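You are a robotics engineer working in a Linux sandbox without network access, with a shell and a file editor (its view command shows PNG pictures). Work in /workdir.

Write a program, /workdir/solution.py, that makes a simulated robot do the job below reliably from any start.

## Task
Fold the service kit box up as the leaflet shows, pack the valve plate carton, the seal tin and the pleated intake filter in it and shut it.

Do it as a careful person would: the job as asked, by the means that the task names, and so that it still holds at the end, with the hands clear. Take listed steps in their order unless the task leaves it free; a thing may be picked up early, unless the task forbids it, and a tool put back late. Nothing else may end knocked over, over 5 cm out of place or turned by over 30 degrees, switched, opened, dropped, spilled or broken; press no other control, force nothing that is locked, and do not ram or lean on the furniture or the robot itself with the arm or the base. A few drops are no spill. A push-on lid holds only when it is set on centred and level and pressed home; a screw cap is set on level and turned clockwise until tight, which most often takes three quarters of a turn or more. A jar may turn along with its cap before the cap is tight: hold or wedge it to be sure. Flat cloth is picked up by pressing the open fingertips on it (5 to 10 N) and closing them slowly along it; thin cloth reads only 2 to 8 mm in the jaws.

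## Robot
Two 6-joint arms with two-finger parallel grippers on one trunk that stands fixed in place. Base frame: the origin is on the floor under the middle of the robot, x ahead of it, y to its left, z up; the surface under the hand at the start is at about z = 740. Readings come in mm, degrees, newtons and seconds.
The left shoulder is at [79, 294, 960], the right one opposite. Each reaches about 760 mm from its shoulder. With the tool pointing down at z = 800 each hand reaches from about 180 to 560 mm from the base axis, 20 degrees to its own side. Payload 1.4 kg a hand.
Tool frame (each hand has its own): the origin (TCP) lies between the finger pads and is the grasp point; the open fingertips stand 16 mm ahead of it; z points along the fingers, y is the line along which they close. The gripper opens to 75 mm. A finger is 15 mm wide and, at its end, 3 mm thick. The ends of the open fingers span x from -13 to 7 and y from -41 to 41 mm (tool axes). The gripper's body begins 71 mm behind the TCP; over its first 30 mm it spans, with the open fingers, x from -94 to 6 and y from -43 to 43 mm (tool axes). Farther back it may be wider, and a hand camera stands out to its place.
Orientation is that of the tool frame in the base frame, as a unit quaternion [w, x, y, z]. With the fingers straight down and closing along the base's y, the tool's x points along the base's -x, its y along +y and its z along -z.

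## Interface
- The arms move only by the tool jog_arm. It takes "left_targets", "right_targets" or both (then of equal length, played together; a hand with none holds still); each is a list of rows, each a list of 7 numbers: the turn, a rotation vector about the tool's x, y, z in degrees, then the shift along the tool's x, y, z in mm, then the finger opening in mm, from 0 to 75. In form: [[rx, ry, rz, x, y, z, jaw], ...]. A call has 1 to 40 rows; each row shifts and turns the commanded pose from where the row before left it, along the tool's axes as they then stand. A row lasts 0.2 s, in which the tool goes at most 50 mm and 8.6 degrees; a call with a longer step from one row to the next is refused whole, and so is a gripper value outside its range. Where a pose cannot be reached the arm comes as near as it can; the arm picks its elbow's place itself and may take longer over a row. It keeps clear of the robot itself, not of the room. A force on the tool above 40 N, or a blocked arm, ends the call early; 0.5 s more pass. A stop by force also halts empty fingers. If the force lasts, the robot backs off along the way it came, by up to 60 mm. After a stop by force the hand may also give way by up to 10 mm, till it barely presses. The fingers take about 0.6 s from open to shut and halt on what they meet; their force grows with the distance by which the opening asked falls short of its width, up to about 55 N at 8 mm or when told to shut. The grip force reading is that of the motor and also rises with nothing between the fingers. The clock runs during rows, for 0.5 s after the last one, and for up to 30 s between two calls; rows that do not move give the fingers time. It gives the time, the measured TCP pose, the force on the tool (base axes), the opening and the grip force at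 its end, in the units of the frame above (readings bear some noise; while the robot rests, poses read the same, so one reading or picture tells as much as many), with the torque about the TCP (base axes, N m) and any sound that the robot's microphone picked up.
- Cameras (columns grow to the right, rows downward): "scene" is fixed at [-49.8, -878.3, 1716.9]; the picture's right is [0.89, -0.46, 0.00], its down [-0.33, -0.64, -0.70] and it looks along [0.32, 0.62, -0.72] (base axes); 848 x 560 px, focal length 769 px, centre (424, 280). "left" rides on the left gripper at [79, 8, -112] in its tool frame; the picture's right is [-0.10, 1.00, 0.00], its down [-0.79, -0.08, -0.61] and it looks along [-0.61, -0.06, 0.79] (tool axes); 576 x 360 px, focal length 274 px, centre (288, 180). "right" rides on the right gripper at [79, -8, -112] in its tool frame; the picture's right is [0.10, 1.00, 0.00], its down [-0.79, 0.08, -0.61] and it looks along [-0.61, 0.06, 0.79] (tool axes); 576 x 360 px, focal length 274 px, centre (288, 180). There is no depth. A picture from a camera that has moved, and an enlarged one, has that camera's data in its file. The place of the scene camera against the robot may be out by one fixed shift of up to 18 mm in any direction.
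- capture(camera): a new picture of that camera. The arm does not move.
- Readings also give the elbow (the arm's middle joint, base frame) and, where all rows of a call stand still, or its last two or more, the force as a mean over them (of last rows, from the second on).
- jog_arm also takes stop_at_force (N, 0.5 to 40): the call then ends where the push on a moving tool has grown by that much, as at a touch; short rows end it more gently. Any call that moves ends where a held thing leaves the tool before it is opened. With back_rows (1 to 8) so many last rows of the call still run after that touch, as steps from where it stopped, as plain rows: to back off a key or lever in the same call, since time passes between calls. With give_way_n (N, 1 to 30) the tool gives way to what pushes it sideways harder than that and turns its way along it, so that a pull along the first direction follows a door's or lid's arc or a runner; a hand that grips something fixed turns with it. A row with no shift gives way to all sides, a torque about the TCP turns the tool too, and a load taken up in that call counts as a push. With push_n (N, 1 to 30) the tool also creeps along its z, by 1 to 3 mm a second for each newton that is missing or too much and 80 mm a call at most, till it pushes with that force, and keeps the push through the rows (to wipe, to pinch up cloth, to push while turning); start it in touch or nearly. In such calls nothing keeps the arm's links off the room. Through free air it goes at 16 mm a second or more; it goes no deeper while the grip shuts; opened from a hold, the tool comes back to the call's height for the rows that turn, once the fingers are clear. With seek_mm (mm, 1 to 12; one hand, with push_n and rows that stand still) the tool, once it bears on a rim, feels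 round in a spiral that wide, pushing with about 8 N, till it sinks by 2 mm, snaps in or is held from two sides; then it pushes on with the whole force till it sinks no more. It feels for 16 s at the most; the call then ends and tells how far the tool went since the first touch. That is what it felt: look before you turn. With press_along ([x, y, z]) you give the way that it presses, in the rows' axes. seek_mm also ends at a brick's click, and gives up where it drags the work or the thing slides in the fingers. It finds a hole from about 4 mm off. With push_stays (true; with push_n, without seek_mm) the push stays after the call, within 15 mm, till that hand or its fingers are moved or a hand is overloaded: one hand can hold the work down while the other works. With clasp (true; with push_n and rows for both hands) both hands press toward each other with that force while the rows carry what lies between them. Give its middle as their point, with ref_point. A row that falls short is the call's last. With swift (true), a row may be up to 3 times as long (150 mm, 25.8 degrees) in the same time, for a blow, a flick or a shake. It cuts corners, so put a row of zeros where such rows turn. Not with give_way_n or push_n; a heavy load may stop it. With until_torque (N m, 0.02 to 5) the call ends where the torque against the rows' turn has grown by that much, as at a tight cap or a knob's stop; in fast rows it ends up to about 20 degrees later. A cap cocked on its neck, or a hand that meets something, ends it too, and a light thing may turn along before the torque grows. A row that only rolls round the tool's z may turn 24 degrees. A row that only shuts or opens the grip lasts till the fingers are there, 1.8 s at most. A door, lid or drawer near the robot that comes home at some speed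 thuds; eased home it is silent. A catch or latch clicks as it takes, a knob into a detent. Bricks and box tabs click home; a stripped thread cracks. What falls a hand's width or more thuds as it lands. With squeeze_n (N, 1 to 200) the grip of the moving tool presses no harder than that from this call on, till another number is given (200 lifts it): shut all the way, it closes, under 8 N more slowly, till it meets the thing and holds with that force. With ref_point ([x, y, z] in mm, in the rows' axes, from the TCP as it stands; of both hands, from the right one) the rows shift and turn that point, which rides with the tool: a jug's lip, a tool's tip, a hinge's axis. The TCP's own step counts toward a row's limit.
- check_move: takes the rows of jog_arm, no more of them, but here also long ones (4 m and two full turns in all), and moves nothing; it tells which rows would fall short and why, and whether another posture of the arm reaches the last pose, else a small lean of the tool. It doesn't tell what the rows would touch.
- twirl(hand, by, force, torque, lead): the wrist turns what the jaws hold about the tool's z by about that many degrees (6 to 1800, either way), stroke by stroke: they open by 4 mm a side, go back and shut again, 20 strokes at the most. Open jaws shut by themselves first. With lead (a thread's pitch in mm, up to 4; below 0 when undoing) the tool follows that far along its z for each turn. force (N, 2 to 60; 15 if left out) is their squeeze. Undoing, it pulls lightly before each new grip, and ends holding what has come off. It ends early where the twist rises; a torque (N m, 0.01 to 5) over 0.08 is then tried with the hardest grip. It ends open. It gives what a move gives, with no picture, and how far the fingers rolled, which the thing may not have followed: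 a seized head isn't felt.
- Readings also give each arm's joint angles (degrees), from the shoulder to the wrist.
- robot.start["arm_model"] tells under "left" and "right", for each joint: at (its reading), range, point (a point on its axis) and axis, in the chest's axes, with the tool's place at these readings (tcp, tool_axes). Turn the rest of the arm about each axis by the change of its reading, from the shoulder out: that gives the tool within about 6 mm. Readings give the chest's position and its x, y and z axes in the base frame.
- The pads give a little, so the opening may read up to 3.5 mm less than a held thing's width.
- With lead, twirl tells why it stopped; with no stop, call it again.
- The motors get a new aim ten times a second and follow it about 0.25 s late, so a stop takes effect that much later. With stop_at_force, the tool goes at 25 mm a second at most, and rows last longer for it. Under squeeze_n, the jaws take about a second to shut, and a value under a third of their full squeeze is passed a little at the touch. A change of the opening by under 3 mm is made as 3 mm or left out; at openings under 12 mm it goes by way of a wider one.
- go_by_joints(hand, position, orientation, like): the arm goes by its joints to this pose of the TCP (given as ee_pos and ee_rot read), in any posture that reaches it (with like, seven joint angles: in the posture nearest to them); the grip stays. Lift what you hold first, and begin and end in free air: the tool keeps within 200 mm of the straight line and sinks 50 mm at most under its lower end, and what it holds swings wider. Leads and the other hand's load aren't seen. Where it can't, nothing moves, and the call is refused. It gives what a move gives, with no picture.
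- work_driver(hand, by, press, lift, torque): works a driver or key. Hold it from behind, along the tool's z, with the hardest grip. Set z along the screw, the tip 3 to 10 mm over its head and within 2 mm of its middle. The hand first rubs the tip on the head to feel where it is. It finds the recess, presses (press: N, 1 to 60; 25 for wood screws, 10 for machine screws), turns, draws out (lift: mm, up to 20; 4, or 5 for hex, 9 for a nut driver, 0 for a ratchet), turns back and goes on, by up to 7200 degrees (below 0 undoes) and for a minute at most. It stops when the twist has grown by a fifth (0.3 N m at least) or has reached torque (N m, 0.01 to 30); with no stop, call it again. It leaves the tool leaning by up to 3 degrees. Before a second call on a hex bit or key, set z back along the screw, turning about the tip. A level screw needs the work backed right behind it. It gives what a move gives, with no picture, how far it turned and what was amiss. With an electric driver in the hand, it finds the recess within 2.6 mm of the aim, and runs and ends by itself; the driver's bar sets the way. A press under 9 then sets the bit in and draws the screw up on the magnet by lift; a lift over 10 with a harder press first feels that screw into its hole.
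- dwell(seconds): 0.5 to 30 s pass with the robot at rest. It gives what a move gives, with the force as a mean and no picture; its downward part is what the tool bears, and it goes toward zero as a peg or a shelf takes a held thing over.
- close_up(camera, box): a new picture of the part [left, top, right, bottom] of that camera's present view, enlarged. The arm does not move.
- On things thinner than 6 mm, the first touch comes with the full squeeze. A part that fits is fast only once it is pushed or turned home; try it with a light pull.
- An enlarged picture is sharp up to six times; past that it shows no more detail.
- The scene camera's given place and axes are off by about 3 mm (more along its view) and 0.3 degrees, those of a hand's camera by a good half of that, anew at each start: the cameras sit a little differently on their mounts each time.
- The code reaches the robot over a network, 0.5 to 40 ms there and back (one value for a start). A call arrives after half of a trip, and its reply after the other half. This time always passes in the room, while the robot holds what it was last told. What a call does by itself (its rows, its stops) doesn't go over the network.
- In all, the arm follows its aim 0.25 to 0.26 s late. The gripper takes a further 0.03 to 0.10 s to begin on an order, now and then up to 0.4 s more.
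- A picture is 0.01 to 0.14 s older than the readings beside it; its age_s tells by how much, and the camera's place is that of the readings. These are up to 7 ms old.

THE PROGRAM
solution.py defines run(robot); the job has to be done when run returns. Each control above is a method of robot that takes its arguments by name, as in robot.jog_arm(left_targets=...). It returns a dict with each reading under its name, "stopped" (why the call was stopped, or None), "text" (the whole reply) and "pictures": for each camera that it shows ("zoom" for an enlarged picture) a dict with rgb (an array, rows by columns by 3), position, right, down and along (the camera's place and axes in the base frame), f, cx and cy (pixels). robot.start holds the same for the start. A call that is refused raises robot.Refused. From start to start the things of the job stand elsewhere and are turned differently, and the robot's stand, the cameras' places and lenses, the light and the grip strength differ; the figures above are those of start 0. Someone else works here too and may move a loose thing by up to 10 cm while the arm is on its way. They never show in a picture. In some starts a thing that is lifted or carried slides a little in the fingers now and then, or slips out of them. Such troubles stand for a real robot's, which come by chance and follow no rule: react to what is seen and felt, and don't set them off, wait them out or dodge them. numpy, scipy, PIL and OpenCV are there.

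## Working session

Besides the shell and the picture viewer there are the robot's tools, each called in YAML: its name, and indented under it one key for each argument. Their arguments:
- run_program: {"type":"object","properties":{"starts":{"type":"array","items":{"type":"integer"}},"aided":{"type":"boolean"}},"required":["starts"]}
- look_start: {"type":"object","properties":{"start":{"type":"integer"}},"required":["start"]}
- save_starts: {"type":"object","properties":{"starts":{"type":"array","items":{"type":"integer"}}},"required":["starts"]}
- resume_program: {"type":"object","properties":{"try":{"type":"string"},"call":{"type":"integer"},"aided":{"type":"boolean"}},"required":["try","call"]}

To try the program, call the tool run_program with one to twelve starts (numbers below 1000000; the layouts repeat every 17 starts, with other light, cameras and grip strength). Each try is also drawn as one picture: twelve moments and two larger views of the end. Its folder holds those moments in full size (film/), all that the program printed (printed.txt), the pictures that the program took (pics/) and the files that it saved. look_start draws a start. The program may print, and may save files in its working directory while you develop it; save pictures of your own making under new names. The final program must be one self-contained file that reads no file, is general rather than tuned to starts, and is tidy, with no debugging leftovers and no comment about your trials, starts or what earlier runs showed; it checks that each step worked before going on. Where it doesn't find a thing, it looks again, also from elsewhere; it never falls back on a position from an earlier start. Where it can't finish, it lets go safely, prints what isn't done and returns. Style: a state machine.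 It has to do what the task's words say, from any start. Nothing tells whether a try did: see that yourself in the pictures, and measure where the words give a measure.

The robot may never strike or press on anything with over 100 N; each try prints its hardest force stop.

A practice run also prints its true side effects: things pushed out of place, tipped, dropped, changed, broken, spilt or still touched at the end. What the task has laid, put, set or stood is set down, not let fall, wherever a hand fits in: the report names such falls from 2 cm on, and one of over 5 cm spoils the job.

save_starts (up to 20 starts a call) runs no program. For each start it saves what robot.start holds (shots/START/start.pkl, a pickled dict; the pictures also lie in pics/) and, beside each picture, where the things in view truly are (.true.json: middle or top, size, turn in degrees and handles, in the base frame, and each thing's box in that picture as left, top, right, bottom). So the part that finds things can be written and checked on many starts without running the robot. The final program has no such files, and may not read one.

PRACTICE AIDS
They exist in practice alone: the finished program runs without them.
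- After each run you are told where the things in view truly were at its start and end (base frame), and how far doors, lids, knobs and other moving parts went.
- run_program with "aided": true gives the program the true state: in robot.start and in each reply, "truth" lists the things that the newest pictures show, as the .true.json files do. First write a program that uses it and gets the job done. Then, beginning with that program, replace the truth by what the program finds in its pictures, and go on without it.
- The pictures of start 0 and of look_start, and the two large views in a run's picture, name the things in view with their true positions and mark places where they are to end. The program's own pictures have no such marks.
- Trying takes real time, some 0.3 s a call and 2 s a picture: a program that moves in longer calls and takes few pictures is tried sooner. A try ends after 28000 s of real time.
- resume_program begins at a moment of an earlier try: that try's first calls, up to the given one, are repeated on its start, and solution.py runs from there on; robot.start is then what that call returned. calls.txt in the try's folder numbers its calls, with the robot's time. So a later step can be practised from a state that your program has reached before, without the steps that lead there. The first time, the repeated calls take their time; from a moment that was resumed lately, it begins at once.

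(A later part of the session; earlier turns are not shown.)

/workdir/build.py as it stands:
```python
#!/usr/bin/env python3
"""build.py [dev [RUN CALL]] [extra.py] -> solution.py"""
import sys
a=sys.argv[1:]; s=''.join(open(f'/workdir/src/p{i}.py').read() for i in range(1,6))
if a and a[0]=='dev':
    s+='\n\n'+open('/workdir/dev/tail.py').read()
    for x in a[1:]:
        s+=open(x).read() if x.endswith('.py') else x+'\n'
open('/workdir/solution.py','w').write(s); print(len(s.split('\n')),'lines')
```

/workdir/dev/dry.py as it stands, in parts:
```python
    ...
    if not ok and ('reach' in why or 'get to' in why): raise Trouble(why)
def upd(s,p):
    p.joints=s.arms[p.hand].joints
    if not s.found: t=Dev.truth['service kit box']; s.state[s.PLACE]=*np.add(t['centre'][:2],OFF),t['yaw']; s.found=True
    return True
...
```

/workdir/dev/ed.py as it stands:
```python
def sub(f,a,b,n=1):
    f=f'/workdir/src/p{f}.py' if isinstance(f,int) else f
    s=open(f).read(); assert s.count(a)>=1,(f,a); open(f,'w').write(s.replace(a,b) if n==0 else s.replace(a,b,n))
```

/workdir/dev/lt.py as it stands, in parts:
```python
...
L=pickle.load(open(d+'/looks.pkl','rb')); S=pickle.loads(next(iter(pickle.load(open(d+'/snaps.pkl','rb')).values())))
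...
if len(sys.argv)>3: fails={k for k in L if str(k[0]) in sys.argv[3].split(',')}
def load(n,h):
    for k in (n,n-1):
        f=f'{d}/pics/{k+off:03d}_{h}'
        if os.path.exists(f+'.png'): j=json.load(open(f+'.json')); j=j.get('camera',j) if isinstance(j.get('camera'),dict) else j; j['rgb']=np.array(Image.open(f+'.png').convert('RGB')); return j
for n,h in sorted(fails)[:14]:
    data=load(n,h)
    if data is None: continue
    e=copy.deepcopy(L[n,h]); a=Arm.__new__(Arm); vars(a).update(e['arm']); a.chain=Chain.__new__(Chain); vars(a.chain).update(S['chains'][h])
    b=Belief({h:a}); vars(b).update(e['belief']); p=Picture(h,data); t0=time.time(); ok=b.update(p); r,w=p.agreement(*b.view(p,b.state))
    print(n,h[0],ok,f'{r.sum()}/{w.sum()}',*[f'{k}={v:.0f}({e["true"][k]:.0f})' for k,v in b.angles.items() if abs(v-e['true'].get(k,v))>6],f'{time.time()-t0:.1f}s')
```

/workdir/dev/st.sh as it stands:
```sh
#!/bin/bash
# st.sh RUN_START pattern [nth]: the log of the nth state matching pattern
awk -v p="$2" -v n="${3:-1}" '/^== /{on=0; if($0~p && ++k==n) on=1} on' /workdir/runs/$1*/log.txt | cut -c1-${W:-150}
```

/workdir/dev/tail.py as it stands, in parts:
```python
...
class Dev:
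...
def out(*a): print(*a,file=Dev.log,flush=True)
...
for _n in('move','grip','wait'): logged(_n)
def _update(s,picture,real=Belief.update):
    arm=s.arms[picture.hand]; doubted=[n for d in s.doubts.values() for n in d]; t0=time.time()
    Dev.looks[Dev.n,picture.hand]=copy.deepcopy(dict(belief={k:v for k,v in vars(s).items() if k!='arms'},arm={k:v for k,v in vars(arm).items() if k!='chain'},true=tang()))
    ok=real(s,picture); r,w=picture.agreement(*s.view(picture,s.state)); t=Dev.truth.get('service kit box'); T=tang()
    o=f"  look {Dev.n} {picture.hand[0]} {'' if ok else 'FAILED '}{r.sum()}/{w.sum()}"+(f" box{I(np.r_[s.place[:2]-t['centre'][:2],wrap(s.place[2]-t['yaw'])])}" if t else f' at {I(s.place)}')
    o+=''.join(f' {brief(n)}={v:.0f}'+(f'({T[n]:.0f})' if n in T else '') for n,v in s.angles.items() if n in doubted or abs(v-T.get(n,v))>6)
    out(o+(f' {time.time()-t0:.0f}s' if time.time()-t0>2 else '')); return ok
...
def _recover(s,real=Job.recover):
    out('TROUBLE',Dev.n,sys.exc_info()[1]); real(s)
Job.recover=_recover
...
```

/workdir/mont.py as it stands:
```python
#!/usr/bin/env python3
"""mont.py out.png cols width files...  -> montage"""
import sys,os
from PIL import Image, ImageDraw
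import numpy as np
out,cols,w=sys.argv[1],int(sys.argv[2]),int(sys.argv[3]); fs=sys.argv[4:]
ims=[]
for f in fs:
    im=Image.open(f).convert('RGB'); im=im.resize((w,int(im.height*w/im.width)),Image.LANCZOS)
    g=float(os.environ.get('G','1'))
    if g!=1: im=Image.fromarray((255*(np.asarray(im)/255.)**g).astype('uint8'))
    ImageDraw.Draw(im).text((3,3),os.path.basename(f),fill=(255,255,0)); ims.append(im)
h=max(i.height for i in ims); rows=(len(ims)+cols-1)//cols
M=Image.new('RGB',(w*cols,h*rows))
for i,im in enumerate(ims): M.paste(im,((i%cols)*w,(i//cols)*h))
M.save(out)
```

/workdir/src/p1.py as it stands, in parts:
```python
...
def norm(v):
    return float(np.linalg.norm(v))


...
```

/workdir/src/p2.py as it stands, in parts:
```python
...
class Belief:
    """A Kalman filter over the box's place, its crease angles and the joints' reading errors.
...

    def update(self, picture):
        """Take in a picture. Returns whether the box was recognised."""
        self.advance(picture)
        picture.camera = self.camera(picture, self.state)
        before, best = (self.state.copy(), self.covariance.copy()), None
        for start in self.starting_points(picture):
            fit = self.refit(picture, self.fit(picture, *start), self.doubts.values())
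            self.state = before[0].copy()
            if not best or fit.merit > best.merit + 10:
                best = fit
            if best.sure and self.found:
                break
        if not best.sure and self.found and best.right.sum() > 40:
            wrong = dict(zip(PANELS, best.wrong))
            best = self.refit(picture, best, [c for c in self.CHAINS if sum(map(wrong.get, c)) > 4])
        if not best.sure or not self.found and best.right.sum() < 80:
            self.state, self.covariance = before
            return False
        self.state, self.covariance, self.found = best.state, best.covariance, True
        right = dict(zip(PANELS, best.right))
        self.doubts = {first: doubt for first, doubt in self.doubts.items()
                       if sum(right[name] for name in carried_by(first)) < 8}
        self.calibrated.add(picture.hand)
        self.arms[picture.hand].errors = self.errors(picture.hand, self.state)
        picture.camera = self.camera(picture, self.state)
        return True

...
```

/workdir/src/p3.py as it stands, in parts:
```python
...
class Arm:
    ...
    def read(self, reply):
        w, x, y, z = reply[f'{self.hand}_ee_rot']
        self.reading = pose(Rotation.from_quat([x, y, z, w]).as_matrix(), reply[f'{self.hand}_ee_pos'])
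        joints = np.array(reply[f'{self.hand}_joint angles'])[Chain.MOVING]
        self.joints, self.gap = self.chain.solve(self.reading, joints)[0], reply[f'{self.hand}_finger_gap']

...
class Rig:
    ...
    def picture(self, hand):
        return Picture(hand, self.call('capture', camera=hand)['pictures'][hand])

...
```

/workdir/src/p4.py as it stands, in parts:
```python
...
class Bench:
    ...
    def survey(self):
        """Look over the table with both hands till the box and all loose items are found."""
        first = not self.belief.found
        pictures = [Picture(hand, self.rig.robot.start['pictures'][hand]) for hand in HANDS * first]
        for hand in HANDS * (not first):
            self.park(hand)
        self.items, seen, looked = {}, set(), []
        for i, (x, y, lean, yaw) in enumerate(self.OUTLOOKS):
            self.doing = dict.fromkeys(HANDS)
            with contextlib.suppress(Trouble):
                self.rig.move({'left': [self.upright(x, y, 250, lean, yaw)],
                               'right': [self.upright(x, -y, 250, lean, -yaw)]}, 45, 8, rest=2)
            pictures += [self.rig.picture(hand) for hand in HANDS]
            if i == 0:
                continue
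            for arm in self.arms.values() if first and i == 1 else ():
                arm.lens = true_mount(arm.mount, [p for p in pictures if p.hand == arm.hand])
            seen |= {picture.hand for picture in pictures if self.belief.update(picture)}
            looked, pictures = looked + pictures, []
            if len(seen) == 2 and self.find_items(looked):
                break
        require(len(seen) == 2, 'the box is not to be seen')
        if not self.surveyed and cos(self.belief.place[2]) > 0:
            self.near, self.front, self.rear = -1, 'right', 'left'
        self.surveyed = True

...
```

```bash
cd /workdir && python - <<'EOF'
s=open('dev/lt.py').read()
a=s.index('def load(n,h):'); b=s.index('for n,h in sorted')
s=s[:a]+'''def load(n,h):
    A=L[n,h]['arm']; pos=(A['reading']@A['mount'])[:3,3]; c=[]
    for f in sorted(glob.glob(f'{d}/pics/*_{h}.json')):
        if 'true' in f: continue
        j=json.load(open(f)); k=int(os.path.basename(f).split('_')[0])
        if norm(np.array(j['position'])-pos)<0.35 and k>=n*0.9: c.append((k,f,j))
    if not c: return
    k,f,j=min(c,key=lambda x:abs(x[0]-n*1.15)); j['rgb']=np.array(Image.open(f[:-4]+'png').convert('RGB')); return j
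'''+s[b:]
open('dev/lt.py','w').write(s)
EOF
python dev/lt.py 077_start7; echo; python dev/lt.py 077_start11; echo; python dev/lt.py 077_start13; echo;  python dev/lt.py 081_start5
```

```text
243 l True 211/0 top=21(32) inner=75(63) 0.8s
246 l True 168/5 front=8(42) top=84(32) inner=30(63) front ear-=28(79) 0.6s
249 l True 119/16 front=30(42) top=61(32) inner=1(63) 0.7s
261 r True 122/15 front=59(42) top=60(32) inner=0(63) 0.5s
271 l True 144/1 top=2(32) inner=78(63) 0.7s
280 r True 121/14 front=59(42) top=60(32) inner=0(63) 0.5s
290 r True 221/12 top=59(32) inner=33(63) 0.5s

377 r True 158/13 front=66(52) top=91(37) inner=90(66) side+=85(77) side-=90(77) front ear+=90(79) front ear-=90(79) back ear+=81(89) wing+=56(0) 0.6s
399 r True 210/9 top=88(37) inner=90(66) side+=85(77) front ear+=60(79) front ear-=90(79) back ear+=82(89) 0.7s
429 r False 0/73 top=87(37) inner=90(66) side+=92(77) front ear+=90(79) front ear-=90(79) 0.6s
456 r False 62/24 top=87(37) inner=89(66) front ear+=89(79) front ear-=90(79) 0.7s
```

```bash
cd /workdir && cat > /tmp/e4.py <<'EOF'
exec(open('dev/ed.py').read())
sub(2,'''    def update(self, picture):
        """Take in a picture. Returns whether the box was recognised."""''','''    def update(self, picture, wide=False):
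        """Take in a picture; a wide view may also correct any angle. Returns whether the box shows."""''')
sub(2,"if not best.sure and self.found and best.right.sum() > 40:","if wide and self.found and not best.sure and best.right.sum() > 40:")
sub(4,"if self.belief.update(picture)}","if self.belief.update(picture, not first)}")
EOF
python /tmp/e4.py; sed -n 30,46p runs/077_start13/log.txt | cut -c1-150; ls runs/077_start13/pics | grep png | head -30 | tr '\n' ' '
```

```text
 26 pick:1200 grip l[3,359,4] e[0,-1,0] g46 |
 27 set_down:1209 l[-12,471,25] e[-2,2,0] g46 | filter=355,395,772,0
 29 set_down:1211 l[-12,467,13] e[-2,-1,1] g46 | filter=355,393,759,1
 30 set_down:1212 l[-14,467,4] e[-4,-2,2] f[0,0,-3] g46 | filter=353,392,751,1
 31 set_down:1216 grip l[-14,468,5] e[-4,-1,3] f[0,0,-3] g56 |
 32 set_down:1217 l[-5,470,76] e[5,2,1] g56 |
 33 set_down:1218 l[-8,468,91] e[1,0,1] g75 |
== 33 t=44 pry side+ right
 34 park:951 l[-65,441,171] e[2,-1,1] g75 |
 35 pry:1278 r[63,-42,24] e[-3,0,-1] g75 |
  look 36 r FAILED 0/21 box1,1,1
 37 pry:1278 r[67,-40,114] e[1,2,-1] g75 |
  look 38 r FAILED 73/24 box1,1,1
TROUBLE 38 the box is not to be seen
 39 withdraw:1143 r[67,-40,114] e[1,2,-1] g75 |
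 40 park:951 r[7,-314,173] e[3,1,3] g75 |
 41 survey:1014 l[-88,287,252] e[0,-2,2] g75 r[-48,-168,251] e[-3,1,2] g75 |
000_left.png 000_right.png 000_scene.png 002_left.png 003_right.png 005_left.png 006_right.png 009_left.png 010_right.png 012_left.png 013_right.png 016_left.png 017_right.png 020_left.png 021_right.png 025_left.png 027_left.png 044_right.png 047_right.png 052_left.png 053_right.png 055_left.png 056_right.png 059_left.png 060_right.png 062_left.png 063_right.png 066_left.png 067_right.png 070_left.png 
```

```bash
cd /workdir && python mont.py /tmp/m.png 2 576 runs/077_start13/pics/044_right.png runs/077_start13/pics/047_right.png
```

```text
(no output)
```

View /tmp/m.png

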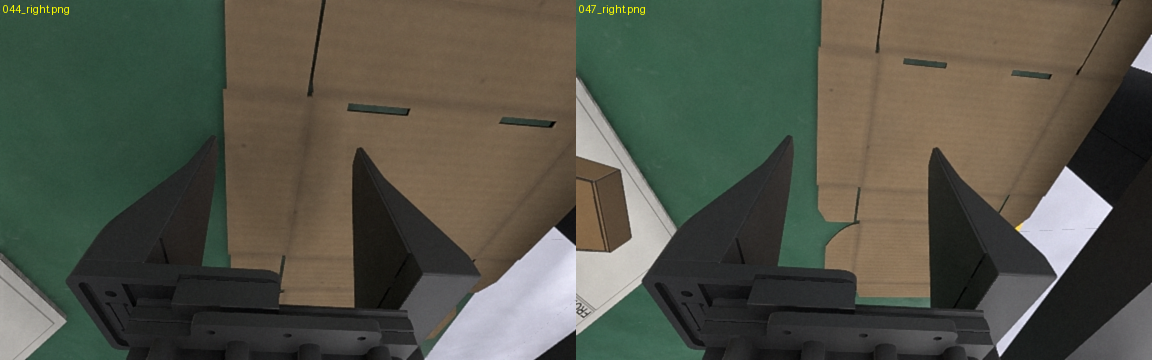

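```bash
cd /workdir && python - <<'EOF'
s=open('dev/tail.py').read()
s=s.replace("    out('TROUBLE',Dev.n,sys.exc_info()[1]); real(s)","    out('TROUBLE',Dev.n,sys.exc_info()[1]); Dev.troubles.append(1); real(s)")
s=s.replace("def _update(s,picture,real=Belief.update):","def _update(s,picture,wide=False,real=Belief.update):").replace("ok=real(s,picture);","ok=real(s,picture,wide);")
open('dev/tail.py','w').write(s)
s=open('dev/dry.py').read().replace("def upd(s,p):","def upd(s,p,wide=False):"); open('dev/dry.py','w').write(s)
EOF
python build.py dev && python dev/dry.py 5,11 | tail -6 && python build.py dev "STOP=lambda j,name: len(Dev.troubles)>2 or Dev.states>40"
```

```text
1769 lines
== 5 end: calls 436 clock 677.6000000000134 states 28
   ['pry side+ right', 'drag side+ left', 'pry side- right', 'drag side- right']
   turn_ear front 1: l J6 1 ; fold wing+ right: r plate 8 ; shut: r J4 1
== 11 end: calls 457 clock 716.9000000000194 states 29
   ['move_aside tin', 'move_aside filter', 'pry side+ right', 'drag side+ right', 'pry side- left']
   fold wing- left: l plate 8 ; shut: l J4 1
1770 lines
```

run_program:
  starts: [4,5,7,10,11,13]
  aided: true

```text
start 4: the program ran to its end; ended at 443 s after 340 calls; force stops 0; side effects: none; picture: runs/083_start4/film.png
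truly, at the start (base frame, mm): service kit box middle [529.0, 46.0, 741.0], turned -164.0 degrees; valve plate carton middle [410.0, -447.0, 749.0], turned -93.0 degrees; service kit box inside top [530.0, 44.0, 743.0], turned -164.0 degrees; seal tin middle [461.0, 317.0, 750.0], turned -37.0 degrees; pleated intake filter middle [580.0, 330.0, 751.0], turned 173.0 degrees; service kit box right back ear middle [450.0, -76.0, 741.0], turned to 0.0 degrees (shut 90.0, open 0.0); service kit box right side middle [423.0, 15.0, 741.0], turned to 0.0 degrees (shut 90.0, open 0.0); service kit box right lid wing middle [486.0, -164.0, 741.0], turned to 0.0 degrees (shut 90.0, open 0.0); service kit box right front ear middle [396.0, 109.0, 741.0], turned to -0.0 degrees (shut 90.0, open 0.0); service kit box back wall middle [556.0, -46.0, 741.0], turned to -0.0 degrees (shut 90.0, open 0.0); service kit box lid middle [581.0, -133.0, 741.0], turned to 0.0 degrees (shut 90.0, open 0.0); service kit box lid flap middle [606.0, -215.0, 741.0], turned to 0.0 degrees (shut 90.0, open 0.0); service kit box front wall middle [502.0, 138.0, 741.0], turned to -0.0 degrees (shut 90.0, open 0.0); service kit box wall top middle [495.0, 164.0, 741.0], turned to -0.0 degrees (shut 90.0, open 0.0); service kit box inner wall middle [487.0, 190.0, 741.0], turned to 0.0 degrees (shut 90.0, open 0.0); service kit box left back ear middle [662.0, -14.0, 741.0], turned to 0.0 degrees (shut 90.0, open 0.0)
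truly, at the end (base frame, mm): service kit box middle [535.0, 56.0, 742.0], turned -167.0 degrees; valve plate carton middle [410.0, -447.0, 749.0], turned -93.0 degrees; service kit box inside top [535.0, 54.0, 743.0], turned -167.0 degrees; seal tin middle [461.0, 317.0, 750.0], turned -37.0 degrees; pleated intake filter middle [580.0, 330.0, 751.0], turned 173.0 degrees; service kit box right front ear middle [406.0, 126.0, 746.0], turned to -0.0 degrees (shut 90.0, open 0.0); service kit box inner wall middle [501.0, 202.0, 742.0], turned to -0.0 degrees (shut 90.0, open 0.0); service kit box wall top middle [507.0, 176.0, 742.0], turned to -0.0 degrees (shut 90.0, open 0.0); service kit box right lid wing middle [480.0, -151.0, 742.0], turned to -0.0 degrees (shut 90.0, open 0.0); service kit box front wall middle [513.0, 149.0, 742.0], turned to 0.1 degrees (shut 90.0, open 0.0); service kit box right side middle [428.0, 31.0, 746.0], turned to 11.2 degrees (shut 90.0, open 0.0); service kit box lid flap middle [597.0, -209.0, 742.0], turned to 0.0 degrees (shut 90.0, open 0.0); service kit box right back ear middle [449.0, -62.0, 746.0], turned to -0.0 degrees (shut 90.0, open 0.0); service kit box left front ear middle [621.0, 176.0, 742.0], turned to 0.1 degrees (shut 90.0, open 0.0); service kit box lid middle [577.0, -126.0, 742.0], turned to -0.1 degrees (shut 90.0, open 0.0)
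truly, parts that move: service kit box right back ear turns from 90 (shut) to 0 (open) degrees: 0 at the start, 0 to 0 on the way, -0 at the end; service kit box right side turns from 90 (shut) to 0 (open) degrees: 0 at the start, 0 to 29.2 on the way, 11.2 at the end; service kit box right lid wing turns from 90 (shut) to 0 (open) degrees: 0 at the start, 0 to 0 on the way, -0 at the end; service kit box right front ear turns from 90 (shut) to 0 (open) degrees: -0 at the start, -0 to -0 on the way, -0 at the end; service kit box back wall turns from 90 (shut) to 0 (open) degrees: -0 at the start, -0 to 0.2 on the way, 0.2 at the end; service kit box lid turns from 90 (shut) to 0 (open) degrees: 0 at the start, -0.2 to 0 on the way, -0.1 at the end; service kit box lid flap turns from 90 (shut) to 0 (open) degrees: 0 at the start, 0 to 0 on the way, 0 at the end; service kit box front wall turns from 90 (shut) to 0 (open) degrees: -0 at the start, -0 to 0.1 on the way, 0.1 at the end
Not done: no success with fold side+ left - the box is not shut; not packed: carton, tin, filter
end: calls 340 clock 443.0 states 10

start 5: the program ran to its end; ended at 516 s after 302 calls; force stops 1, the hardest at 40 N; side effects: none; picture: runs/083_start5/film.png
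truly, at the start (base frame, mm): service kit box middle [403.0, 43.0, 741.0], turned 177.0 degrees; valve plate carton middle [317.0, -491.0, 749.0], turned -99.0 degrees; service kit box inside top [403.0, 41.0, 743.0], turned 177.0 degrees; seal tin middle [386.0, 296.0, 750.0], turned 155.0 degrees; pleated intake filter middle [474.0, 399.0, 751.0], turned 150.0 degrees; service kit box right back ear middle [288.0, -46.0, 741.0], turned to 0.0 degrees (shut 90.0, open 0.0); service kit box right lid wing middle [293.0, -140.0, 741.0], turned to 0.0 degrees (shut 90.0, open 0.0); service kit box back wall middle [398.0, -53.0, 741.0], turned to -0.0 degrees (shut 90.0, open 0.0); service kit box lid middle [393.0, -143.0, 741.0], turned to -0.0 degrees (shut 90.0, open 0.0); service kit box right front ear middle [298.0, 147.0, 741.0], turned to -0.0 degrees (shut 90.0, open 0.0); service kit box inner wall middle [411.0, 193.0, 741.0], turned to 0.0 degrees (shut 90.0, open 0.0); service kit box wall top middle [410.0, 166.0, 741.0], turned to -0.0 degrees (shut 90.0, open 0.0); service kit box right side middle [293.0, 49.0, 741.0], turned to 0.0 degrees (shut 90.0, open 0.0); service kit box front wall middle [408.0, 139.0, 741.0], turned to -0.0 degrees (shut 90.0, open 0.0); service kit box lid flap middle [388.0, -229.0, 741.0], turned to 0.0 degrees (shut 90.0, open 0.0); service kit box left lid wing middle [493.0, -151.0, 741.0], turned to 0.0 degrees (shut 90.0, open 0.0)
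truly, at the end (base frame, mm): service kit box middle [355.0, -18.0, 742.0], turned -178.0 degrees; valve plate carton middle [317.0, -491.0, 749.0], turned -99.0 degrees; service kit box inside top [355.0, -20.0, 743.0], turned -178.0 degrees; seal tin middle [386.0, 296.0, 750.0], turned 155.0 degrees; pleated intake filter middle [474.0, 399.0, 751.0], turned 150.0 degrees; service kit box lid flap middle [362.0, -290.0, 742.0], turned to 0.1 degrees (shut 90.0, open 0.0); service kit box right lid wing middle [260.0, -210.0, 742.0], turned to 0.2 degrees (shut 90.0, open 0.0); service kit box lid middle [360.0, -204.0, 742.0], turned to 0.0 degrees (shut 90.0, open 0.0); service kit box left lid wing middle [460.0, -205.0, 742.0], turned to 0.2 degrees (shut 90.0, open 0.0); service kit box back wall middle [357.0, -114.0, 742.0], turned to -0.1 degrees (shut 90.0, open 0.0); service kit box right back ear middle [294.0, -88.0, 769.0], turned to 89.7 degrees (shut 90.0, open 0.0); service kit box left back ear middle [420.0, -85.0, 770.0], turned to 88.9 degrees (shut 90.0, open 0.0); service kit box inner wall middle [352.0, 82.0, 799.0], turned to 65.3 degrees (shut 90.0, open 0.0); service kit box wall top middle [352.0, 92.0, 776.0], turned to 12.8 degrees (shut 90.0, open 0.0); service kit box front wall middle [352.0, 72.0, 757.0], turned to 40.9 degrees (shut 90.0, open 0.0); service kit box right front ear middle [291.0, 54.0, 769.0], turned to 79.0 degrees (shut 90.0, open 0.0)
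truly, parts that move: service kit box right back ear turns from 90 (shut) to 0 (open) degrees: 0 at the start, -7.3 to 155.3 on the way, 89.7 at the end; service kit box right lid wing turns from 90 (shut) to 0 (open) degrees: 0 at the start, 0 to 0.2 on the way, 0.2 at the end; service kit box back wall turns from 90 (shut) to 0 (open) degrees: -0 at the start, -1.6 to 0.6 on the way, -0.1 at the end; service kit box lid turns from 90 (shut) to 0 (open) degrees: -0 at the start, -0.5 to 1.2 on the way, 0 at the end; service kit box right front ear turns from 90 (shut) to 0 (open) degrees: -0 at the start, -7.3 to 137.2 on the way, 79 at the end; service kit box inner wall turns from 90 (shut) to 0 (open) degrees: 0 at the start, 0 to 115.9 on the way, 65.3 at the end; service kit box wall top turns from 90 (shut) to 0 (open) degrees: -0 at the start, -0 to 29.3 on the way, 12.8 at the end; service kit box right side turns from 90 (shut) to 0 (open) degrees: 0 at the start, 0 to 138.1 on the way, 82.4 at the end
roll failed: the inner wall does not go down
roll failed: the right hand does not get to the box
roll failed: the right hand does not get to the box
end: calls 302 clock 516.0 states 17

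start 7: the program ran to its end; ended at 486 s after 285 calls; force stops 0; side effects: none; picture: runs/083_start7/film.png
truly, at the start (base frame, mm): service kit box middle [354.0, -6.0, 741.0], turned 158.0 degrees; valve plate carton middle [268.0, -383.0, 749.0], turned -140.0 degrees; service kit box inside top [354.0, -8.0, 743.0], turned 158.0 degrees; seal tin middle [272.0, 253.0, 750.0], turned 45.0 degrees; pleated intake filter middle [493.0, 283.0, 751.0], turned -54.0 degrees; service kit box right front ear middle [289.0, 126.0, 741.0], turned to -0.0 degrees (shut 90.0, open 0.0); service kit box right back ear middle [216.0, -52.0, 741.0], turned to 0.0 degrees (shut 90.0, open 0.0); service kit box back wall middle [318.0, -94.0, 741.0], turned to -0.0 degrees (shut 90.0, open 0.0); service kit box right lid wing middle [189.0, -143.0, 741.0], turned to 0.0 degrees (shut 90.0, open 0.0); service kit box front wall middle [391.0, 82.0, 741.0], turned to -0.0 degrees (shut 90.0, open 0.0); service kit box wall top middle [401.0, 108.0, 741.0], turned to -0.0 degrees (shut 90.0, open 0.0); service kit box right side middle [252.0, 36.0, 741.0], turned to 0.0 degrees (shut 90.0, open 0.0); service kit box lid middle [283.0, -178.0, 741.0], turned to -0.0 degrees (shut 90.0, open 0.0); service kit box inner wall middle [412.0, 133.0, 741.0], turned to 0.0 degrees (shut 90.0, open 0.0); service kit box left back ear middle [420.0, -136.0, 741.0], turned to 0.0 degrees (shut 90.0, open 0.0); service kit box lid flap middle [250.0, -258.0, 741.0], turned to 0.0 degrees (shut 90.0, open 0.0)
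truly, at the end (base frame, mm): service kit box middle [381.0, -22.0, 741.0], turned 177.0 degrees; valve plate carton middle [319.0, -398.0, 749.0], turned -176.0 degrees; service kit box inside top [381.0, -24.0, 743.0], turned 177.0 degrees; pleated intake filter middle [493.0, 283.0, 751.0], turned -54.0 degrees; service kit box lid flap middle [365.0, -294.0, 742.0], turned to 0.0 degrees (shut 90.0, open 0.0); service kit box right lid wing middle [270.0, -205.0, 742.0], turned to 0.2 degrees (shut 90.0, open 0.0); service kit box lid middle [370.0, -208.0, 742.0], turned to -0.1 degrees (shut 90.0, open 0.0); service kit box left lid wing middle [470.0, -217.0, 742.0], turned to 0.3 degrees (shut 90.0, open 0.0); service kit box inner wall middle [389.0, 114.0, 772.0], turned to 53.9 degrees (shut 90.0, open 0.0); service kit box back wall middle [375.0, -118.0, 742.0], turned to 0.0 degrees (shut 90.0, open 0.0); service kit box right back ear middle [314.0, -87.0, 769.0], turned to 89.5 degrees (shut 90.0, open 0.0); service kit box wall top middle [389.0, 100.0, 750.0], turned to 1.2 degrees (shut 90.0, open 0.0); service kit box right front ear middle [325.0, 55.0, 769.0], turned to 79.0 degrees (shut 90.0, open 0.0); service kit box left back ear middle [440.0, -94.0, 769.0], turned to 89.2 degrees (shut 90.0, open 0.0); service kit box front wall middle [387.0, 73.0, 745.0], turned to 9.2 degrees (shut 90.0, open 0.0); service kit box left front ear middle [447.0, 48.0, 770.0], turned to 79.1 degrees (shut 90.0, open 0.0)
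truly, parts that move: service kit box right front ear turns from 90 (shut) to 0 (open) degrees: -0 at the start, -8.5 to 137.4 on the way, 79 at the end; service kit box right back ear turns from 90 (shut) to 0 (open) degrees: 0 at the start, -8.4 to 154.7 on the way, 89.5 at the end; service kit box back wall turns from 90 (shut) to 0 (open) degrees: -0 at the start, -1.5 to 0.3 on the way, 0 at the end; service kit box right lid wing turns from 90 (shut) to 0 (open) degrees: 0 at the start, 0 to 0.2 on the way, 0.2 at the end; service kit box front wall turns from 90 (shut) to 0 (open) degrees: -0 at the start, -0 to 38.8 on the way, 9.2 at the end; service kit box wall top turns from 90 (shut) to 0 (open) degrees: -0 at the start, -0 to 9.9 on the way, 1.2 at the end; service kit box right side turns from 90 (shut) to 0 (open) degrees: 0 at the start, 0 to 138.6 on the way, 82.8 at the end; service kit box lid turns from 90 (shut) to 0 (open) degrees: -0 at the start, -0.3 to 1.2 on the way, -0.1 at the end
move_aside carton failed: the carton is not where it was
raise_front failed: the left hand does not get to the box
raise_front failed: the left hand does not get to the box
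end: calls 285 clock 486.4 states 17

start 10: the program ran to its end; ended at 483 s after 367 calls; force stops 0; side effects: none; picture: runs/083_start10/film.png
truly, at the start (base frame, mm): service kit box middle [280.0, -128.0, 741.0], turned -179.0 degrees; valve plate carton middle [223.0, -487.0, 749.0], turned 178.0 degrees; service kit box inside top [281.0, -129.0, 743.0], turned -179.0 degrees; seal tin middle [355.0, 180.0, 750.0], turned 101.0 degrees; pleated intake filter middle [445.0, 178.0, 751.0], turned -106.0 degrees; service kit box inner wall middle [279.0, 23.0, 741.0], turned to 0.0 degrees (shut 90.0, open 0.0); service kit box lid middle [283.0, -314.0, 741.0], turned to -0.0 degrees (shut 90.0, open 0.0); service kit box wall top middle [279.0, -4.0, 741.0], turned to -0.0 degrees (shut 90.0, open 0.0); service kit box back wall middle [282.0, -223.0, 741.0], turned to -0.0 degrees (shut 90.0, open 0.0); service kit box front wall middle [279.0, -32.0, 741.0], turned to -0.0 degrees (shut 90.0, open 0.0); service kit box left lid wing middle [383.0, -315.0, 741.0], turned to 0.0 degrees (shut 90.0, open 0.0); service kit box right lid wing middle [183.0, -318.0, 741.0], turned to 0.0 degrees (shut 90.0, open 0.0); service kit box left back ear middle [392.0, -221.0, 741.0], turned to 0.0 degrees (shut 90.0, open 0.0); service kit box lid flap middle [284.0, -400.0, 741.0], turned to 0.0 degrees (shut 90.0, open 0.0); service kit box left front ear middle [390.0, -29.0, 741.0], turned to -0.0 degrees (shut 90.0, open 0.0); service kit box left side middle [391.0, -126.0, 741.0], turned to 0.0 degrees (shut 90.0, open 0.0)
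truly, at the end (base frame, mm): service kit box middle [275.0, -142.0, 741.0], turned 178.0 degrees; valve plate carton middle [273.0, -497.0, 749.0], turned -179.0 degrees; service kit box inside top [274.0, -144.0, 743.0], turned 178.0 degrees; seal tin middle [348.0, 241.0, 750.0], turned 41.0 degrees; pleated intake filter middle [447.0, 240.0, 751.0], turned -87.0 degrees; service kit box lid flap middle [267.0, -414.0, 742.0], turned to 0.0 degrees (shut 90.0, open 0.0); service kit box lid middle [269.0, -328.0, 742.0], turned to -0.0 degrees (shut 90.0, open 0.0); service kit box left lid wing middle [369.0, -334.0, 742.0], turned to -0.0 degrees (shut 90.0, open 0.0); service kit box left back ear middle [376.0, -240.0, 758.0], turned to 0.1 degrees (shut 90.0, open 0.0); service kit box right lid wing middle [169.0, -329.0, 742.0], turned to 0.0 degrees (shut 90.0, open 0.0); service kit box back wall middle [272.0, -238.0, 742.0], turned to 0.0 degrees (shut 90.0, open 0.0); service kit box right back ear middle [162.0, -234.0, 742.0], turned to 0.2 degrees (shut 90.0, open 0.0); service kit box left side middle [378.0, -145.0, 758.0], turned to 43.7 degrees (shut 90.0, open 0.0); service kit box right side middle [164.0, -139.0, 742.0], turned to 0.1 degrees (shut 90.0, open 0.0); service kit box left front ear middle [381.0, -48.0, 758.0], turned to -0.0 degrees (shut 90.0, open 0.0); service kit box front wall middle [277.0, -46.0, 742.0], turned to 0.1 degrees (shut 90.0, open 0.0)
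truly, parts that move: service kit box inner wall turns from 90 (shut) to 0 (open) degrees: 0 at the start, 0 to 0 on the way, -0 at the end; service kit box lid turns from 90 (shut) to 0 (open) degrees: -0 at the start, -0.1 to -0 on the way, -0 at the end; service kit box wall top turns from 90 (shut) to 0 (open) degrees: -0 at the start, -0 to -0 on the way, -0 at the end; service kit box back wall turns from 90 (shut) to 0 (open) degrees: -0 at the start, -0 to 0.3 on the way, 0 at the end; service kit box front wall turns from 90 (shut) to 0 (open) degrees: -0 at the start, -0 to 0.2 on the way, 0.1 at the end; service kit box left lid wing turns from 90 (shut) to 0 (open) degrees: 0 at the start, 0 to 0 on the way, -0 at the end; service kit box right lid wing turns from 90 (shut) to 0 (open) degrees: 0 at the start, 0 to 0 on the way, 0 at the end; service kit box left back ear turns from 90 (shut) to 0 (open) degrees: 0 at the start, 0 to 0.1 on the way, 0.1 at the end
fold side- right failed: the right hand does not get to the box
Not done: no success with fold side- right - the box is not shut; not packed: carton, tin, filter
end: calls 367 clock 482.6 states 13

start 11: the program ran to its end; ended at 606 s after 366 calls; force stops 0; side effects: none; picture: runs/083_start11/film.png
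truly, at the start (base frame, mm): service kit box middle [397.0, -147.0, 741.0], turned -31.0 degrees; valve plate carton middle [313.0, -492.0, 749.0], turned -112.0 degrees; service kit box inside top [398.0, -145.0, 743.0], turned -31.0 degrees; seal tin middle [488.0, 253.0, 750.0], turned -161.0 degrees; pleated intake filter middle [261.0, 148.0, 751.0], turned -36.0 degrees; service kit box front wall middle [348.0, -229.0, 741.0], turned to -0.0 degrees (shut 90.0, open 0.0); service kit box wall top middle [334.0, -253.0, 741.0], turned to -0.0 degrees (shut 90.0, open 0.0); service kit box inner wall middle [321.0, -276.0, 741.0], turned to 0.0 degrees (shut 90.0, open 0.0); service kit box left lid wing middle [408.0, 67.0, 741.0], turned to 0.0 degrees (shut 90.0, open 0.0); service kit box left back ear middle [351.0, -8.0, 741.0], turned to 0.0 degrees (shut 90.0, open 0.0); service kit box right front ear middle [442.0, -287.0, 741.0], turned to -0.0 degrees (shut 90.0, open 0.0); service kit box left front ear middle [253.0, -174.0, 741.0], turned to -0.0 degrees (shut 90.0, open 0.0); service kit box right side middle [492.0, -203.0, 741.0], turned to 0.0 degrees (shut 90.0, open 0.0); service kit box left side middle [302.0, -90.0, 741.0], turned to 0.0 degrees (shut 90.0, open 0.0); service kit box lid middle [493.0, 13.0, 741.0], turned to 0.0 degrees (shut 90.0, open 0.0); service kit box back wall middle [446.0, -64.0, 741.0], turned to -0.0 degrees (shut 90.0, open 0.0)
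truly, at the end (base frame, mm): service kit box middle [397.0, 40.0, 741.0], turned 3.0 degrees; valve plate carton middle [313.0, -492.0, 749.0], turned -112.0 degrees; service kit box inside top [397.0, 42.0, 743.0], turned 3.0 degrees; seal tin middle [573.0, 281.0, 750.0], turned -61.0 degrees; pleated intake filter middle [442.0, 382.0, 751.0], turned -36.0 degrees; service kit box lid flap middle [384.0, 312.0, 742.0], turned to 1.3 degrees (shut 90.0, open 0.0); service kit box left lid wing middle [288.0, 224.0, 742.0], turned to 0.3 degrees (shut 90.0, open 0.0); service kit box lid middle [388.0, 226.0, 742.0], turned to -0.0 degrees (shut 90.0, open 0.0); service kit box right lid wing middle [488.0, 234.0, 742.0], turned to 0.8 degrees (shut 90.0, open 0.0); service kit box left back ear middle [331.0, 106.0, 769.0], turned to 88.9 degrees (shut 90.0, open 0.0); service kit box back wall middle [393.0, 136.0, 742.0], turned to 0.0 degrees (shut 90.0, open 0.0); service kit box right back ear middle [457.0, 112.0, 769.0], turned to 89.3 degrees (shut 90.0, open 0.0); service kit box wall top middle [402.0, -63.0, 782.0], turned to 14.3 degrees (shut 90.0, open 0.0); service kit box inner wall middle [402.0, -47.0, 802.0], turned to 69.8 degrees (shut 90.0, open 0.0); service kit box left front ear middle [340.0, -35.0, 769.0], turned to 81.2 degrees (shut 90.0, open 0.0); service kit box left side middle [308.0, 36.0, 765.0], turned to 82.3 degrees (shut 90.0, open 0.0)
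truly, parts that move: service kit box front wall turns from 90 (shut) to 0 (open) degrees: -0 at the start, -0 to 91.2 on the way, 51.2 at the end; service kit box wall top turns from 90 (shut) to 0 (open) degrees: -0 at the start, -0 to 35.1 on the way, 14.3 at the end; service kit box inner wall turns from 90 (shut) to 0 (open) degrees: 0 at the start, 0 to 120.1 on the way, 69.8 at the end; service kit box left lid wing turns from 90 (shut) to 0 (open) degrees: 0 at the start, 0 to 0.3 on the way, 0.3 at the end; service kit box left back ear turns from 90 (shut) to 0 (open) degrees: 0 at the start, -7.1 to 154.5 on the way, 88.9 at the end; service kit box right front ear turns from 90 (shut) to 0 (open) degrees: -0 at the start, -3.1 to 137.4 on the way, 80.3 at the end; service kit box left front ear turns from 90 (shut) to 0 (open) degrees: -0 at the start, -7.1 to 137.6 on the way, 81.2 at the end; service kit box right side turns from 90 (shut) to 0 (open) degrees: 0 at the start, 0 to 136 on the way, 81.2 at the end
roll failed: the inner wall does not go down
roll failed: the right hand does not get to the box
roll failed: the right hand does not get to the box
end: calls 366 clock 605.8 states 20

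start 13: the program ran to its end; ended at 606 s after 359 calls; force stops 0; side effects: none; picture: runs/083_start13/film.png
truly, at the start (base frame, mm): service kit box middle [315.0, -67.0, 741.0], turned -6.0 degrees; valve plate carton middle [510.0, -363.0, 749.0], turned -6.0 degrees; service kit box inside top [315.0, -66.0, 743.0], turned -6.0 degrees; seal tin middle [539.0, 183.0, 750.0], turned -40.0 degrees; pleated intake filter middle [357.0, 286.0, 751.0], turned 142.0 degrees; service kit box lid middle [336.0, 118.0, 741.0], turned to 0.0 degrees (shut 90.0, open 0.0); service kit box front wall middle [305.0, -163.0, 741.0], turned to -0.0 degrees (shut 90.0, open 0.0); service kit box right front ear middle [414.0, -176.0, 741.0], turned to -0.0 degrees (shut 90.0, open 0.0); service kit box wall top middle [302.0, -190.0, 741.0], turned to -0.0 degrees (shut 90.0, open 0.0); service kit box back wall middle [326.0, 28.0, 741.0], turned to -0.0 degrees (shut 90.0, open 0.0); service kit box inner wall middle [299.0, -217.0, 741.0], turned to 0.0 degrees (shut 90.0, open 0.0); service kit box left lid wing middle [236.0, 132.0, 741.0], turned to 0.0 degrees (shut 90.0, open 0.0); service kit box right side middle [425.0, -79.0, 741.0], turned to 0.0 degrees (shut 90.0, open 0.0); service kit box lid flap middle [345.0, 203.0, 741.0], turned to 0.0 degrees (shut 90.0, open 0.0); service kit box right lid wing middle [435.0, 110.0, 741.0], turned to 0.0 degrees (shut 90.0, open 0.0); service kit box left back ear middle [216.0, 39.0, 741.0], turned to 0.0 degrees (shut 90.0, open 0.0)
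truly, at the end (base frame, mm): service kit box middle [401.0, 25.0, 741.0], turned 1.0 degrees; valve plate carton middle [510.0, -363.0, 749.0], turned -6.0 degrees; service kit box inside top [401.0, 27.0, 743.0], turned 1.0 degrees; seal tin middle [540.0, 183.0, 750.0], turned -41.0 degrees; pleated intake filter middle [354.0, 392.0, 751.0], turned 160.0 degrees; service kit box lid flap middle [395.0, 297.0, 742.0], turned to 1.0 degrees (shut 90.0, open 0.0); service kit box left lid wing middle [297.0, 212.0, 742.0], turned to 1.3 degrees (shut 90.0, open 0.0); service kit box lid middle [397.0, 211.0, 742.0], turned to -0.1 degrees (shut 90.0, open 0.0); service kit box right lid wing middle [497.0, 217.0, 742.0], turned to 1.4 degrees (shut 90.0, open 0.0); service kit box left back ear middle [336.0, 92.0, 769.0], turned to 89.1 degrees (shut 90.0, open 0.0); service kit box back wall middle [399.0, 121.0, 742.0], turned to 0.1 degrees (shut 90.0, open 0.0); service kit box wall top middle [403.0, -78.0, 782.0], turned to 14.9 degrees (shut 90.0, open 0.0); service kit box right back ear middle [462.0, 95.0, 769.0], turned to 88.9 degrees (shut 90.0, open 0.0); service kit box inner wall middle [403.0, -62.0, 801.0], turned to 71.5 degrees (shut 90.0, open 0.0); service kit box left front ear middle [341.0, -49.0, 769.0], turned to 81.0 degrees (shut 90.0, open 0.0); service kit box front wall middle [403.0, -62.0, 760.0], turned to 50.7 degrees (shut 90.0, open 0.0)
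truly, parts that move: service kit box lid turns from 90 (shut) to 0 (open) degrees: 0 at the start, -0.2 to 1.2 on the way, -0.1 at the end; service kit box front wall turns from 90 (shut) to 0 (open) degrees: -0 at the start, -0 to 91 on the way, 50.7 at the end; service kit box right front ear turns from 90 (shut) to 0 (open) degrees: -0 at the start, -5.9 to 136.9 on the way, 80.8 at the end; service kit box wall top turns from 90 (shut) to 0 (open) degrees: -0 at the start, -0 to 34.1 on the way, 14.9 at the end; service kit box back wall turns from 90 (shut) to 0 (open) degrees: -0 at the start, -1.6 to 0.5 on the way, 0.1 at the end; service kit box inner wall turns from 90 (shut) to 0 (open) degrees: 0 at the start, 0 to 121.8 on the way, 71.5 at the end; service kit box left lid wing turns from 90 (shut) to 0 (open) degrees: 0 at the start, 0 to 1.3 on the way, 1.3 at the end; service kit box right side turns from 90 (shut) to 0 (open) degrees: 0 at the start, 0 to 137.4 on the way, 82 at the end
roll failed: the inner wall does not go down
roll failed: the right hand does not get to the box
roll failed: the right hand does not get to the box
end: calls 359 clock 606.0 states 18
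```

```bash
cd /workdir; for s in 5 11 13; do W=150 dev/st.sh 083_start$s roll | head -22; done
```

```text
== 207 t=392 roll
 208 roll:1526 l[10,-105,109] e[2,0,-3] g75 |
  look 209 l 143/0 box3,-14,-2 front=42(43)
 210 roll:1529 l[9,-117,68] e[1,-1,-2] g55 |
 214 roll:1532 l[10,-71,75] e[2,1,2] f[0,2,-0] g55 | front=72 top=2 inner=55 fe+=84 fe-=84
 215 roll:1533 l[10,-45,77] e[2,-1,-1] f[0,1,-1] g55 | front=82 inner=62 fe+=87 fe-=87
 216 roll:1534 l[9,-37,67] e[1,0,-0] f[0,1,-4] g49 | front=85 top=6 inner=74
 217 roll:1535 l[8,-33,60] e[0,3,3] f[0,0,-5] g45 | front=90 inner=78 fe+=93 fe-=96
 218 roll:1537 l[8,-35,53] e[0,3,10] f[0,-1,-6] g40 | inner=87 side-=79
 219 roll:1537 l[8,-35,51] e[0,3,8] f[0,-1,-9] g40 | inner=90
 220 roll:1537 l[8,-38,42] e[0,0,-1] f[0,-1,-12] g40 | top=10 inner=103 side+=81 side-=82 fe+=91 fe-=91
 221 roll:1537 l[8,-40,39] e[0,-2,-4] f[0,-1,-15] g40 | top=13 inner=106
 222 roll:1537 l[8,-41,36] e[0,-3,-7] f[0,-1,-18] g40 | top=16 inner=108
 223 roll:1540 l[9,-42,32] e[1,3,-0] f[0,-1,-7] g33 | top=20 inner=111 side+=84
 224 roll:1541 l[9,-60,24] e[1,1,17] f[0,0,-8] g27 | top=29 inner=116 side-=85
TROUBLE 224 the inner wall does not go down
 225 withdraw:1156 l[6,-54,13] e[-2,7,6] g40 | front=87 top=22 inner=110 side+=86
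  TEXT 226 stopped in row 6 (right hand): the force on the tool passed its limit at 40 N 
 226 park:956 l[6,-66,55] e[0,0,0] g75 | front=49 top=15 inner=69 side+=82 side-=81 fe+=81 fe-=80 box=358,-13,742,181
 227 park:956 r[39,350,164] e[-20,-1,-6] g75 lag[5,-6,3,1,11,3] | front=40 top=13 fe+=79 box=355,-18,742,182
 228 withdraw:1156 l[12,-69,47] e[6,-3,-8] g75 |
 229 park:956 l[92,-403,161] e[6,6,-9] g74 | inner=65
== 257 t=455 roll
 258 roll:1526 r[-10,-102,110] e[-2,3,-2] g75 |
  look 259 r 218/0 box5,-1,-1 front=41(42) top=8(0) inner=41(48)
 260 roll:1529 r[-7,-118,67] e[1,-2,-3] g55 |
 264 roll:1532 r[-10,-71,74] e[-2,1,1] f[0,2,-0] g55 | front=74 top=3 inner=55 side+=76 fe+=85 fe-=85
 265 roll:1533 r[-8,-46,75] e[0,-2,-3] f[0,2,-2] g55 | front=88 inner=57 fe+=89 fe-=89
 266 roll:1534 r[-8,-39,65] e[0,-2,-2] f[0,1,-4] g50 | front=91 top=6 inner=70 fe+=94 fe-=94
 267 roll:1535 r[-8,-39,59] e[0,-3,2] f[0,0,-5] g45 | inner=80
 268 roll:1537 r[-9,-39,55] e[-1,-1,12] f[0,-1,-6] g39 | top=9 inner=87 side+=79
 269 roll:1537 r[-9,-39,52] e[-1,-1,9] f[0,-1,-9] g39 | inner=90
 270 roll:1537 r[-9,-41,47] e[-1,-3,4] f[0,-1,-12] g39 | inner=100 side-=81 fe+=91 fe-=91
 271 roll:1537 r[-9,-42,45] e[-1,-4,2] f[0,-1,-15] g39 | top=12 inner=102 side+=81
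 272 roll:1537 r[-9,-43,42] e[-1,-5,-1] f[0,-1,-18] g39 | top=14 inner=105
 273 roll:1540 r[-8,-43,41] e[0,2,9] f[0,-1,-7] g32 | inner=107 side-=83
 274 roll:1541 r[-9,-58,34] e[-1,3,27] f[0,0,-8] g27 | top=21 inner=113 side+=84
TROUBLE 274 the inner wall does not go down
  TEXT 275 stopped in row 17 (right hand): the held thing left the tool
 276 park:956 l[-77,356,175] e[3,1,5] g75 | top=34 inner=120 side+=87 side-=87 box=380,27,741,3
 277 withdraw:1156 r[-10,-61,9] e[-2,0,2] g37 | front=86 top=14 inner=116 box=379,21,746,3
 278 park:956 r[-107,-406,173] e[5,-1,3] g75 | front=51 inner=70 side-=82 fe-=81 box=397,41,742,3
 279 survey:1022 l[-120,207,253] e[1,1,3] g75 r[-134,-256,263] e[7,-3,13] g75 lag[3,0,1,0,4,4] |
 282 survey:1022 l[-21,203,247] e[-4,2,-3] g75 r[-33,-259,257] e[4,-1,7] g75 lag[2,1,1,-1,4,1] |
== 246 t=443 roll
 247 roll:1526 r[-12,-105,109] e[-4,0,-3] g74 |
  look 248 r 227/0 box0,7,1 front=42(44) top=8(0)
 249 roll:1529 r[-8,-119,69] e[0,-3,-1] g55 |
 253 roll:1532 r[-12,-73,72] e[-4,-1,-1] f[0,2,-0] g55 | front=72 top=2 inner=54 side+=76 side-=78 fe+=84 fe-=85
 254 roll:1533 r[-11,-45,76] e[-3,-1,-2] f[0,2,-2] g55 | front=87 inner=57 fe+=89 fe-=89
 255 roll:1534 r[-11,-39,64] e[-3,-2,-3] f[0,1,-4] g49 | top=6 inner=76
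 256 roll:1535 r[-11,-37,57] e[-3,-1,-0] f[0,0,-5] g46 | front=90 inner=84 fe+=92 fe-=92
 257 roll:1537 r[-12,-37,53] e[-4,1,10] f[0,-1,-6] g40 | top=9 inner=89 side+=79 side-=79
 258 roll:1537 r[-11,-39,47] e[-3,-1,4] f[0,-1,-9] g40 | inner=99
 259 roll:1537 r[-12,-40,45] e[-4,-2,2] f[0,-1,-12] g40 | top=11 inner=101
 260 roll:1537 r[-12,-41,42] e[-4,-3,-1] f[0,-1,-15] g40 | top=13 inner=104 side+=82 side-=82
 261 roll:1537 r[-12,-42,39] e[-4,-4,-4] f[0,-1,-18] g40 | top=15 inner=107
 262 roll:1540 r[-12,-42,38] e[-4,3,6] f[0,-1,-7] g32 | top=18
  TEXT 263 stopped in row 8 (right hand): the held thing left the tool
 264 roll:1541 r[-12,-57,27] e[-4,4,20] f[0,0,-8] g27 | top=26 inner=116 side+=85 side-=85
TROUBLE 264 the inner wall does not go down
  TEXT 265 stopped in row 6 (right hand): the held thing left the tool
 266 park:956 l[-81,362,170] e[2,1,0] g75 | top=33 inner=122 fe+=90 fe-=90 box=385,11,741,1
 267 withdraw:1156 r[-12,-60,7] e[-4,1,0] g39 | front=86 top=22 inner=108 box=384,6,743,0
 268 park:956 r[-102,-399,180] e[5,0,10] g75 | top=15 inner=72 side-=82 fe-=81 box=401,26,742,1
 269 survey:1022 l[-122,211,251] e[1,0,1] g75 r[-131,-253,264] e[6,-5,14] g75 lag[4,0,2,-1,4,4] | front=51
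```

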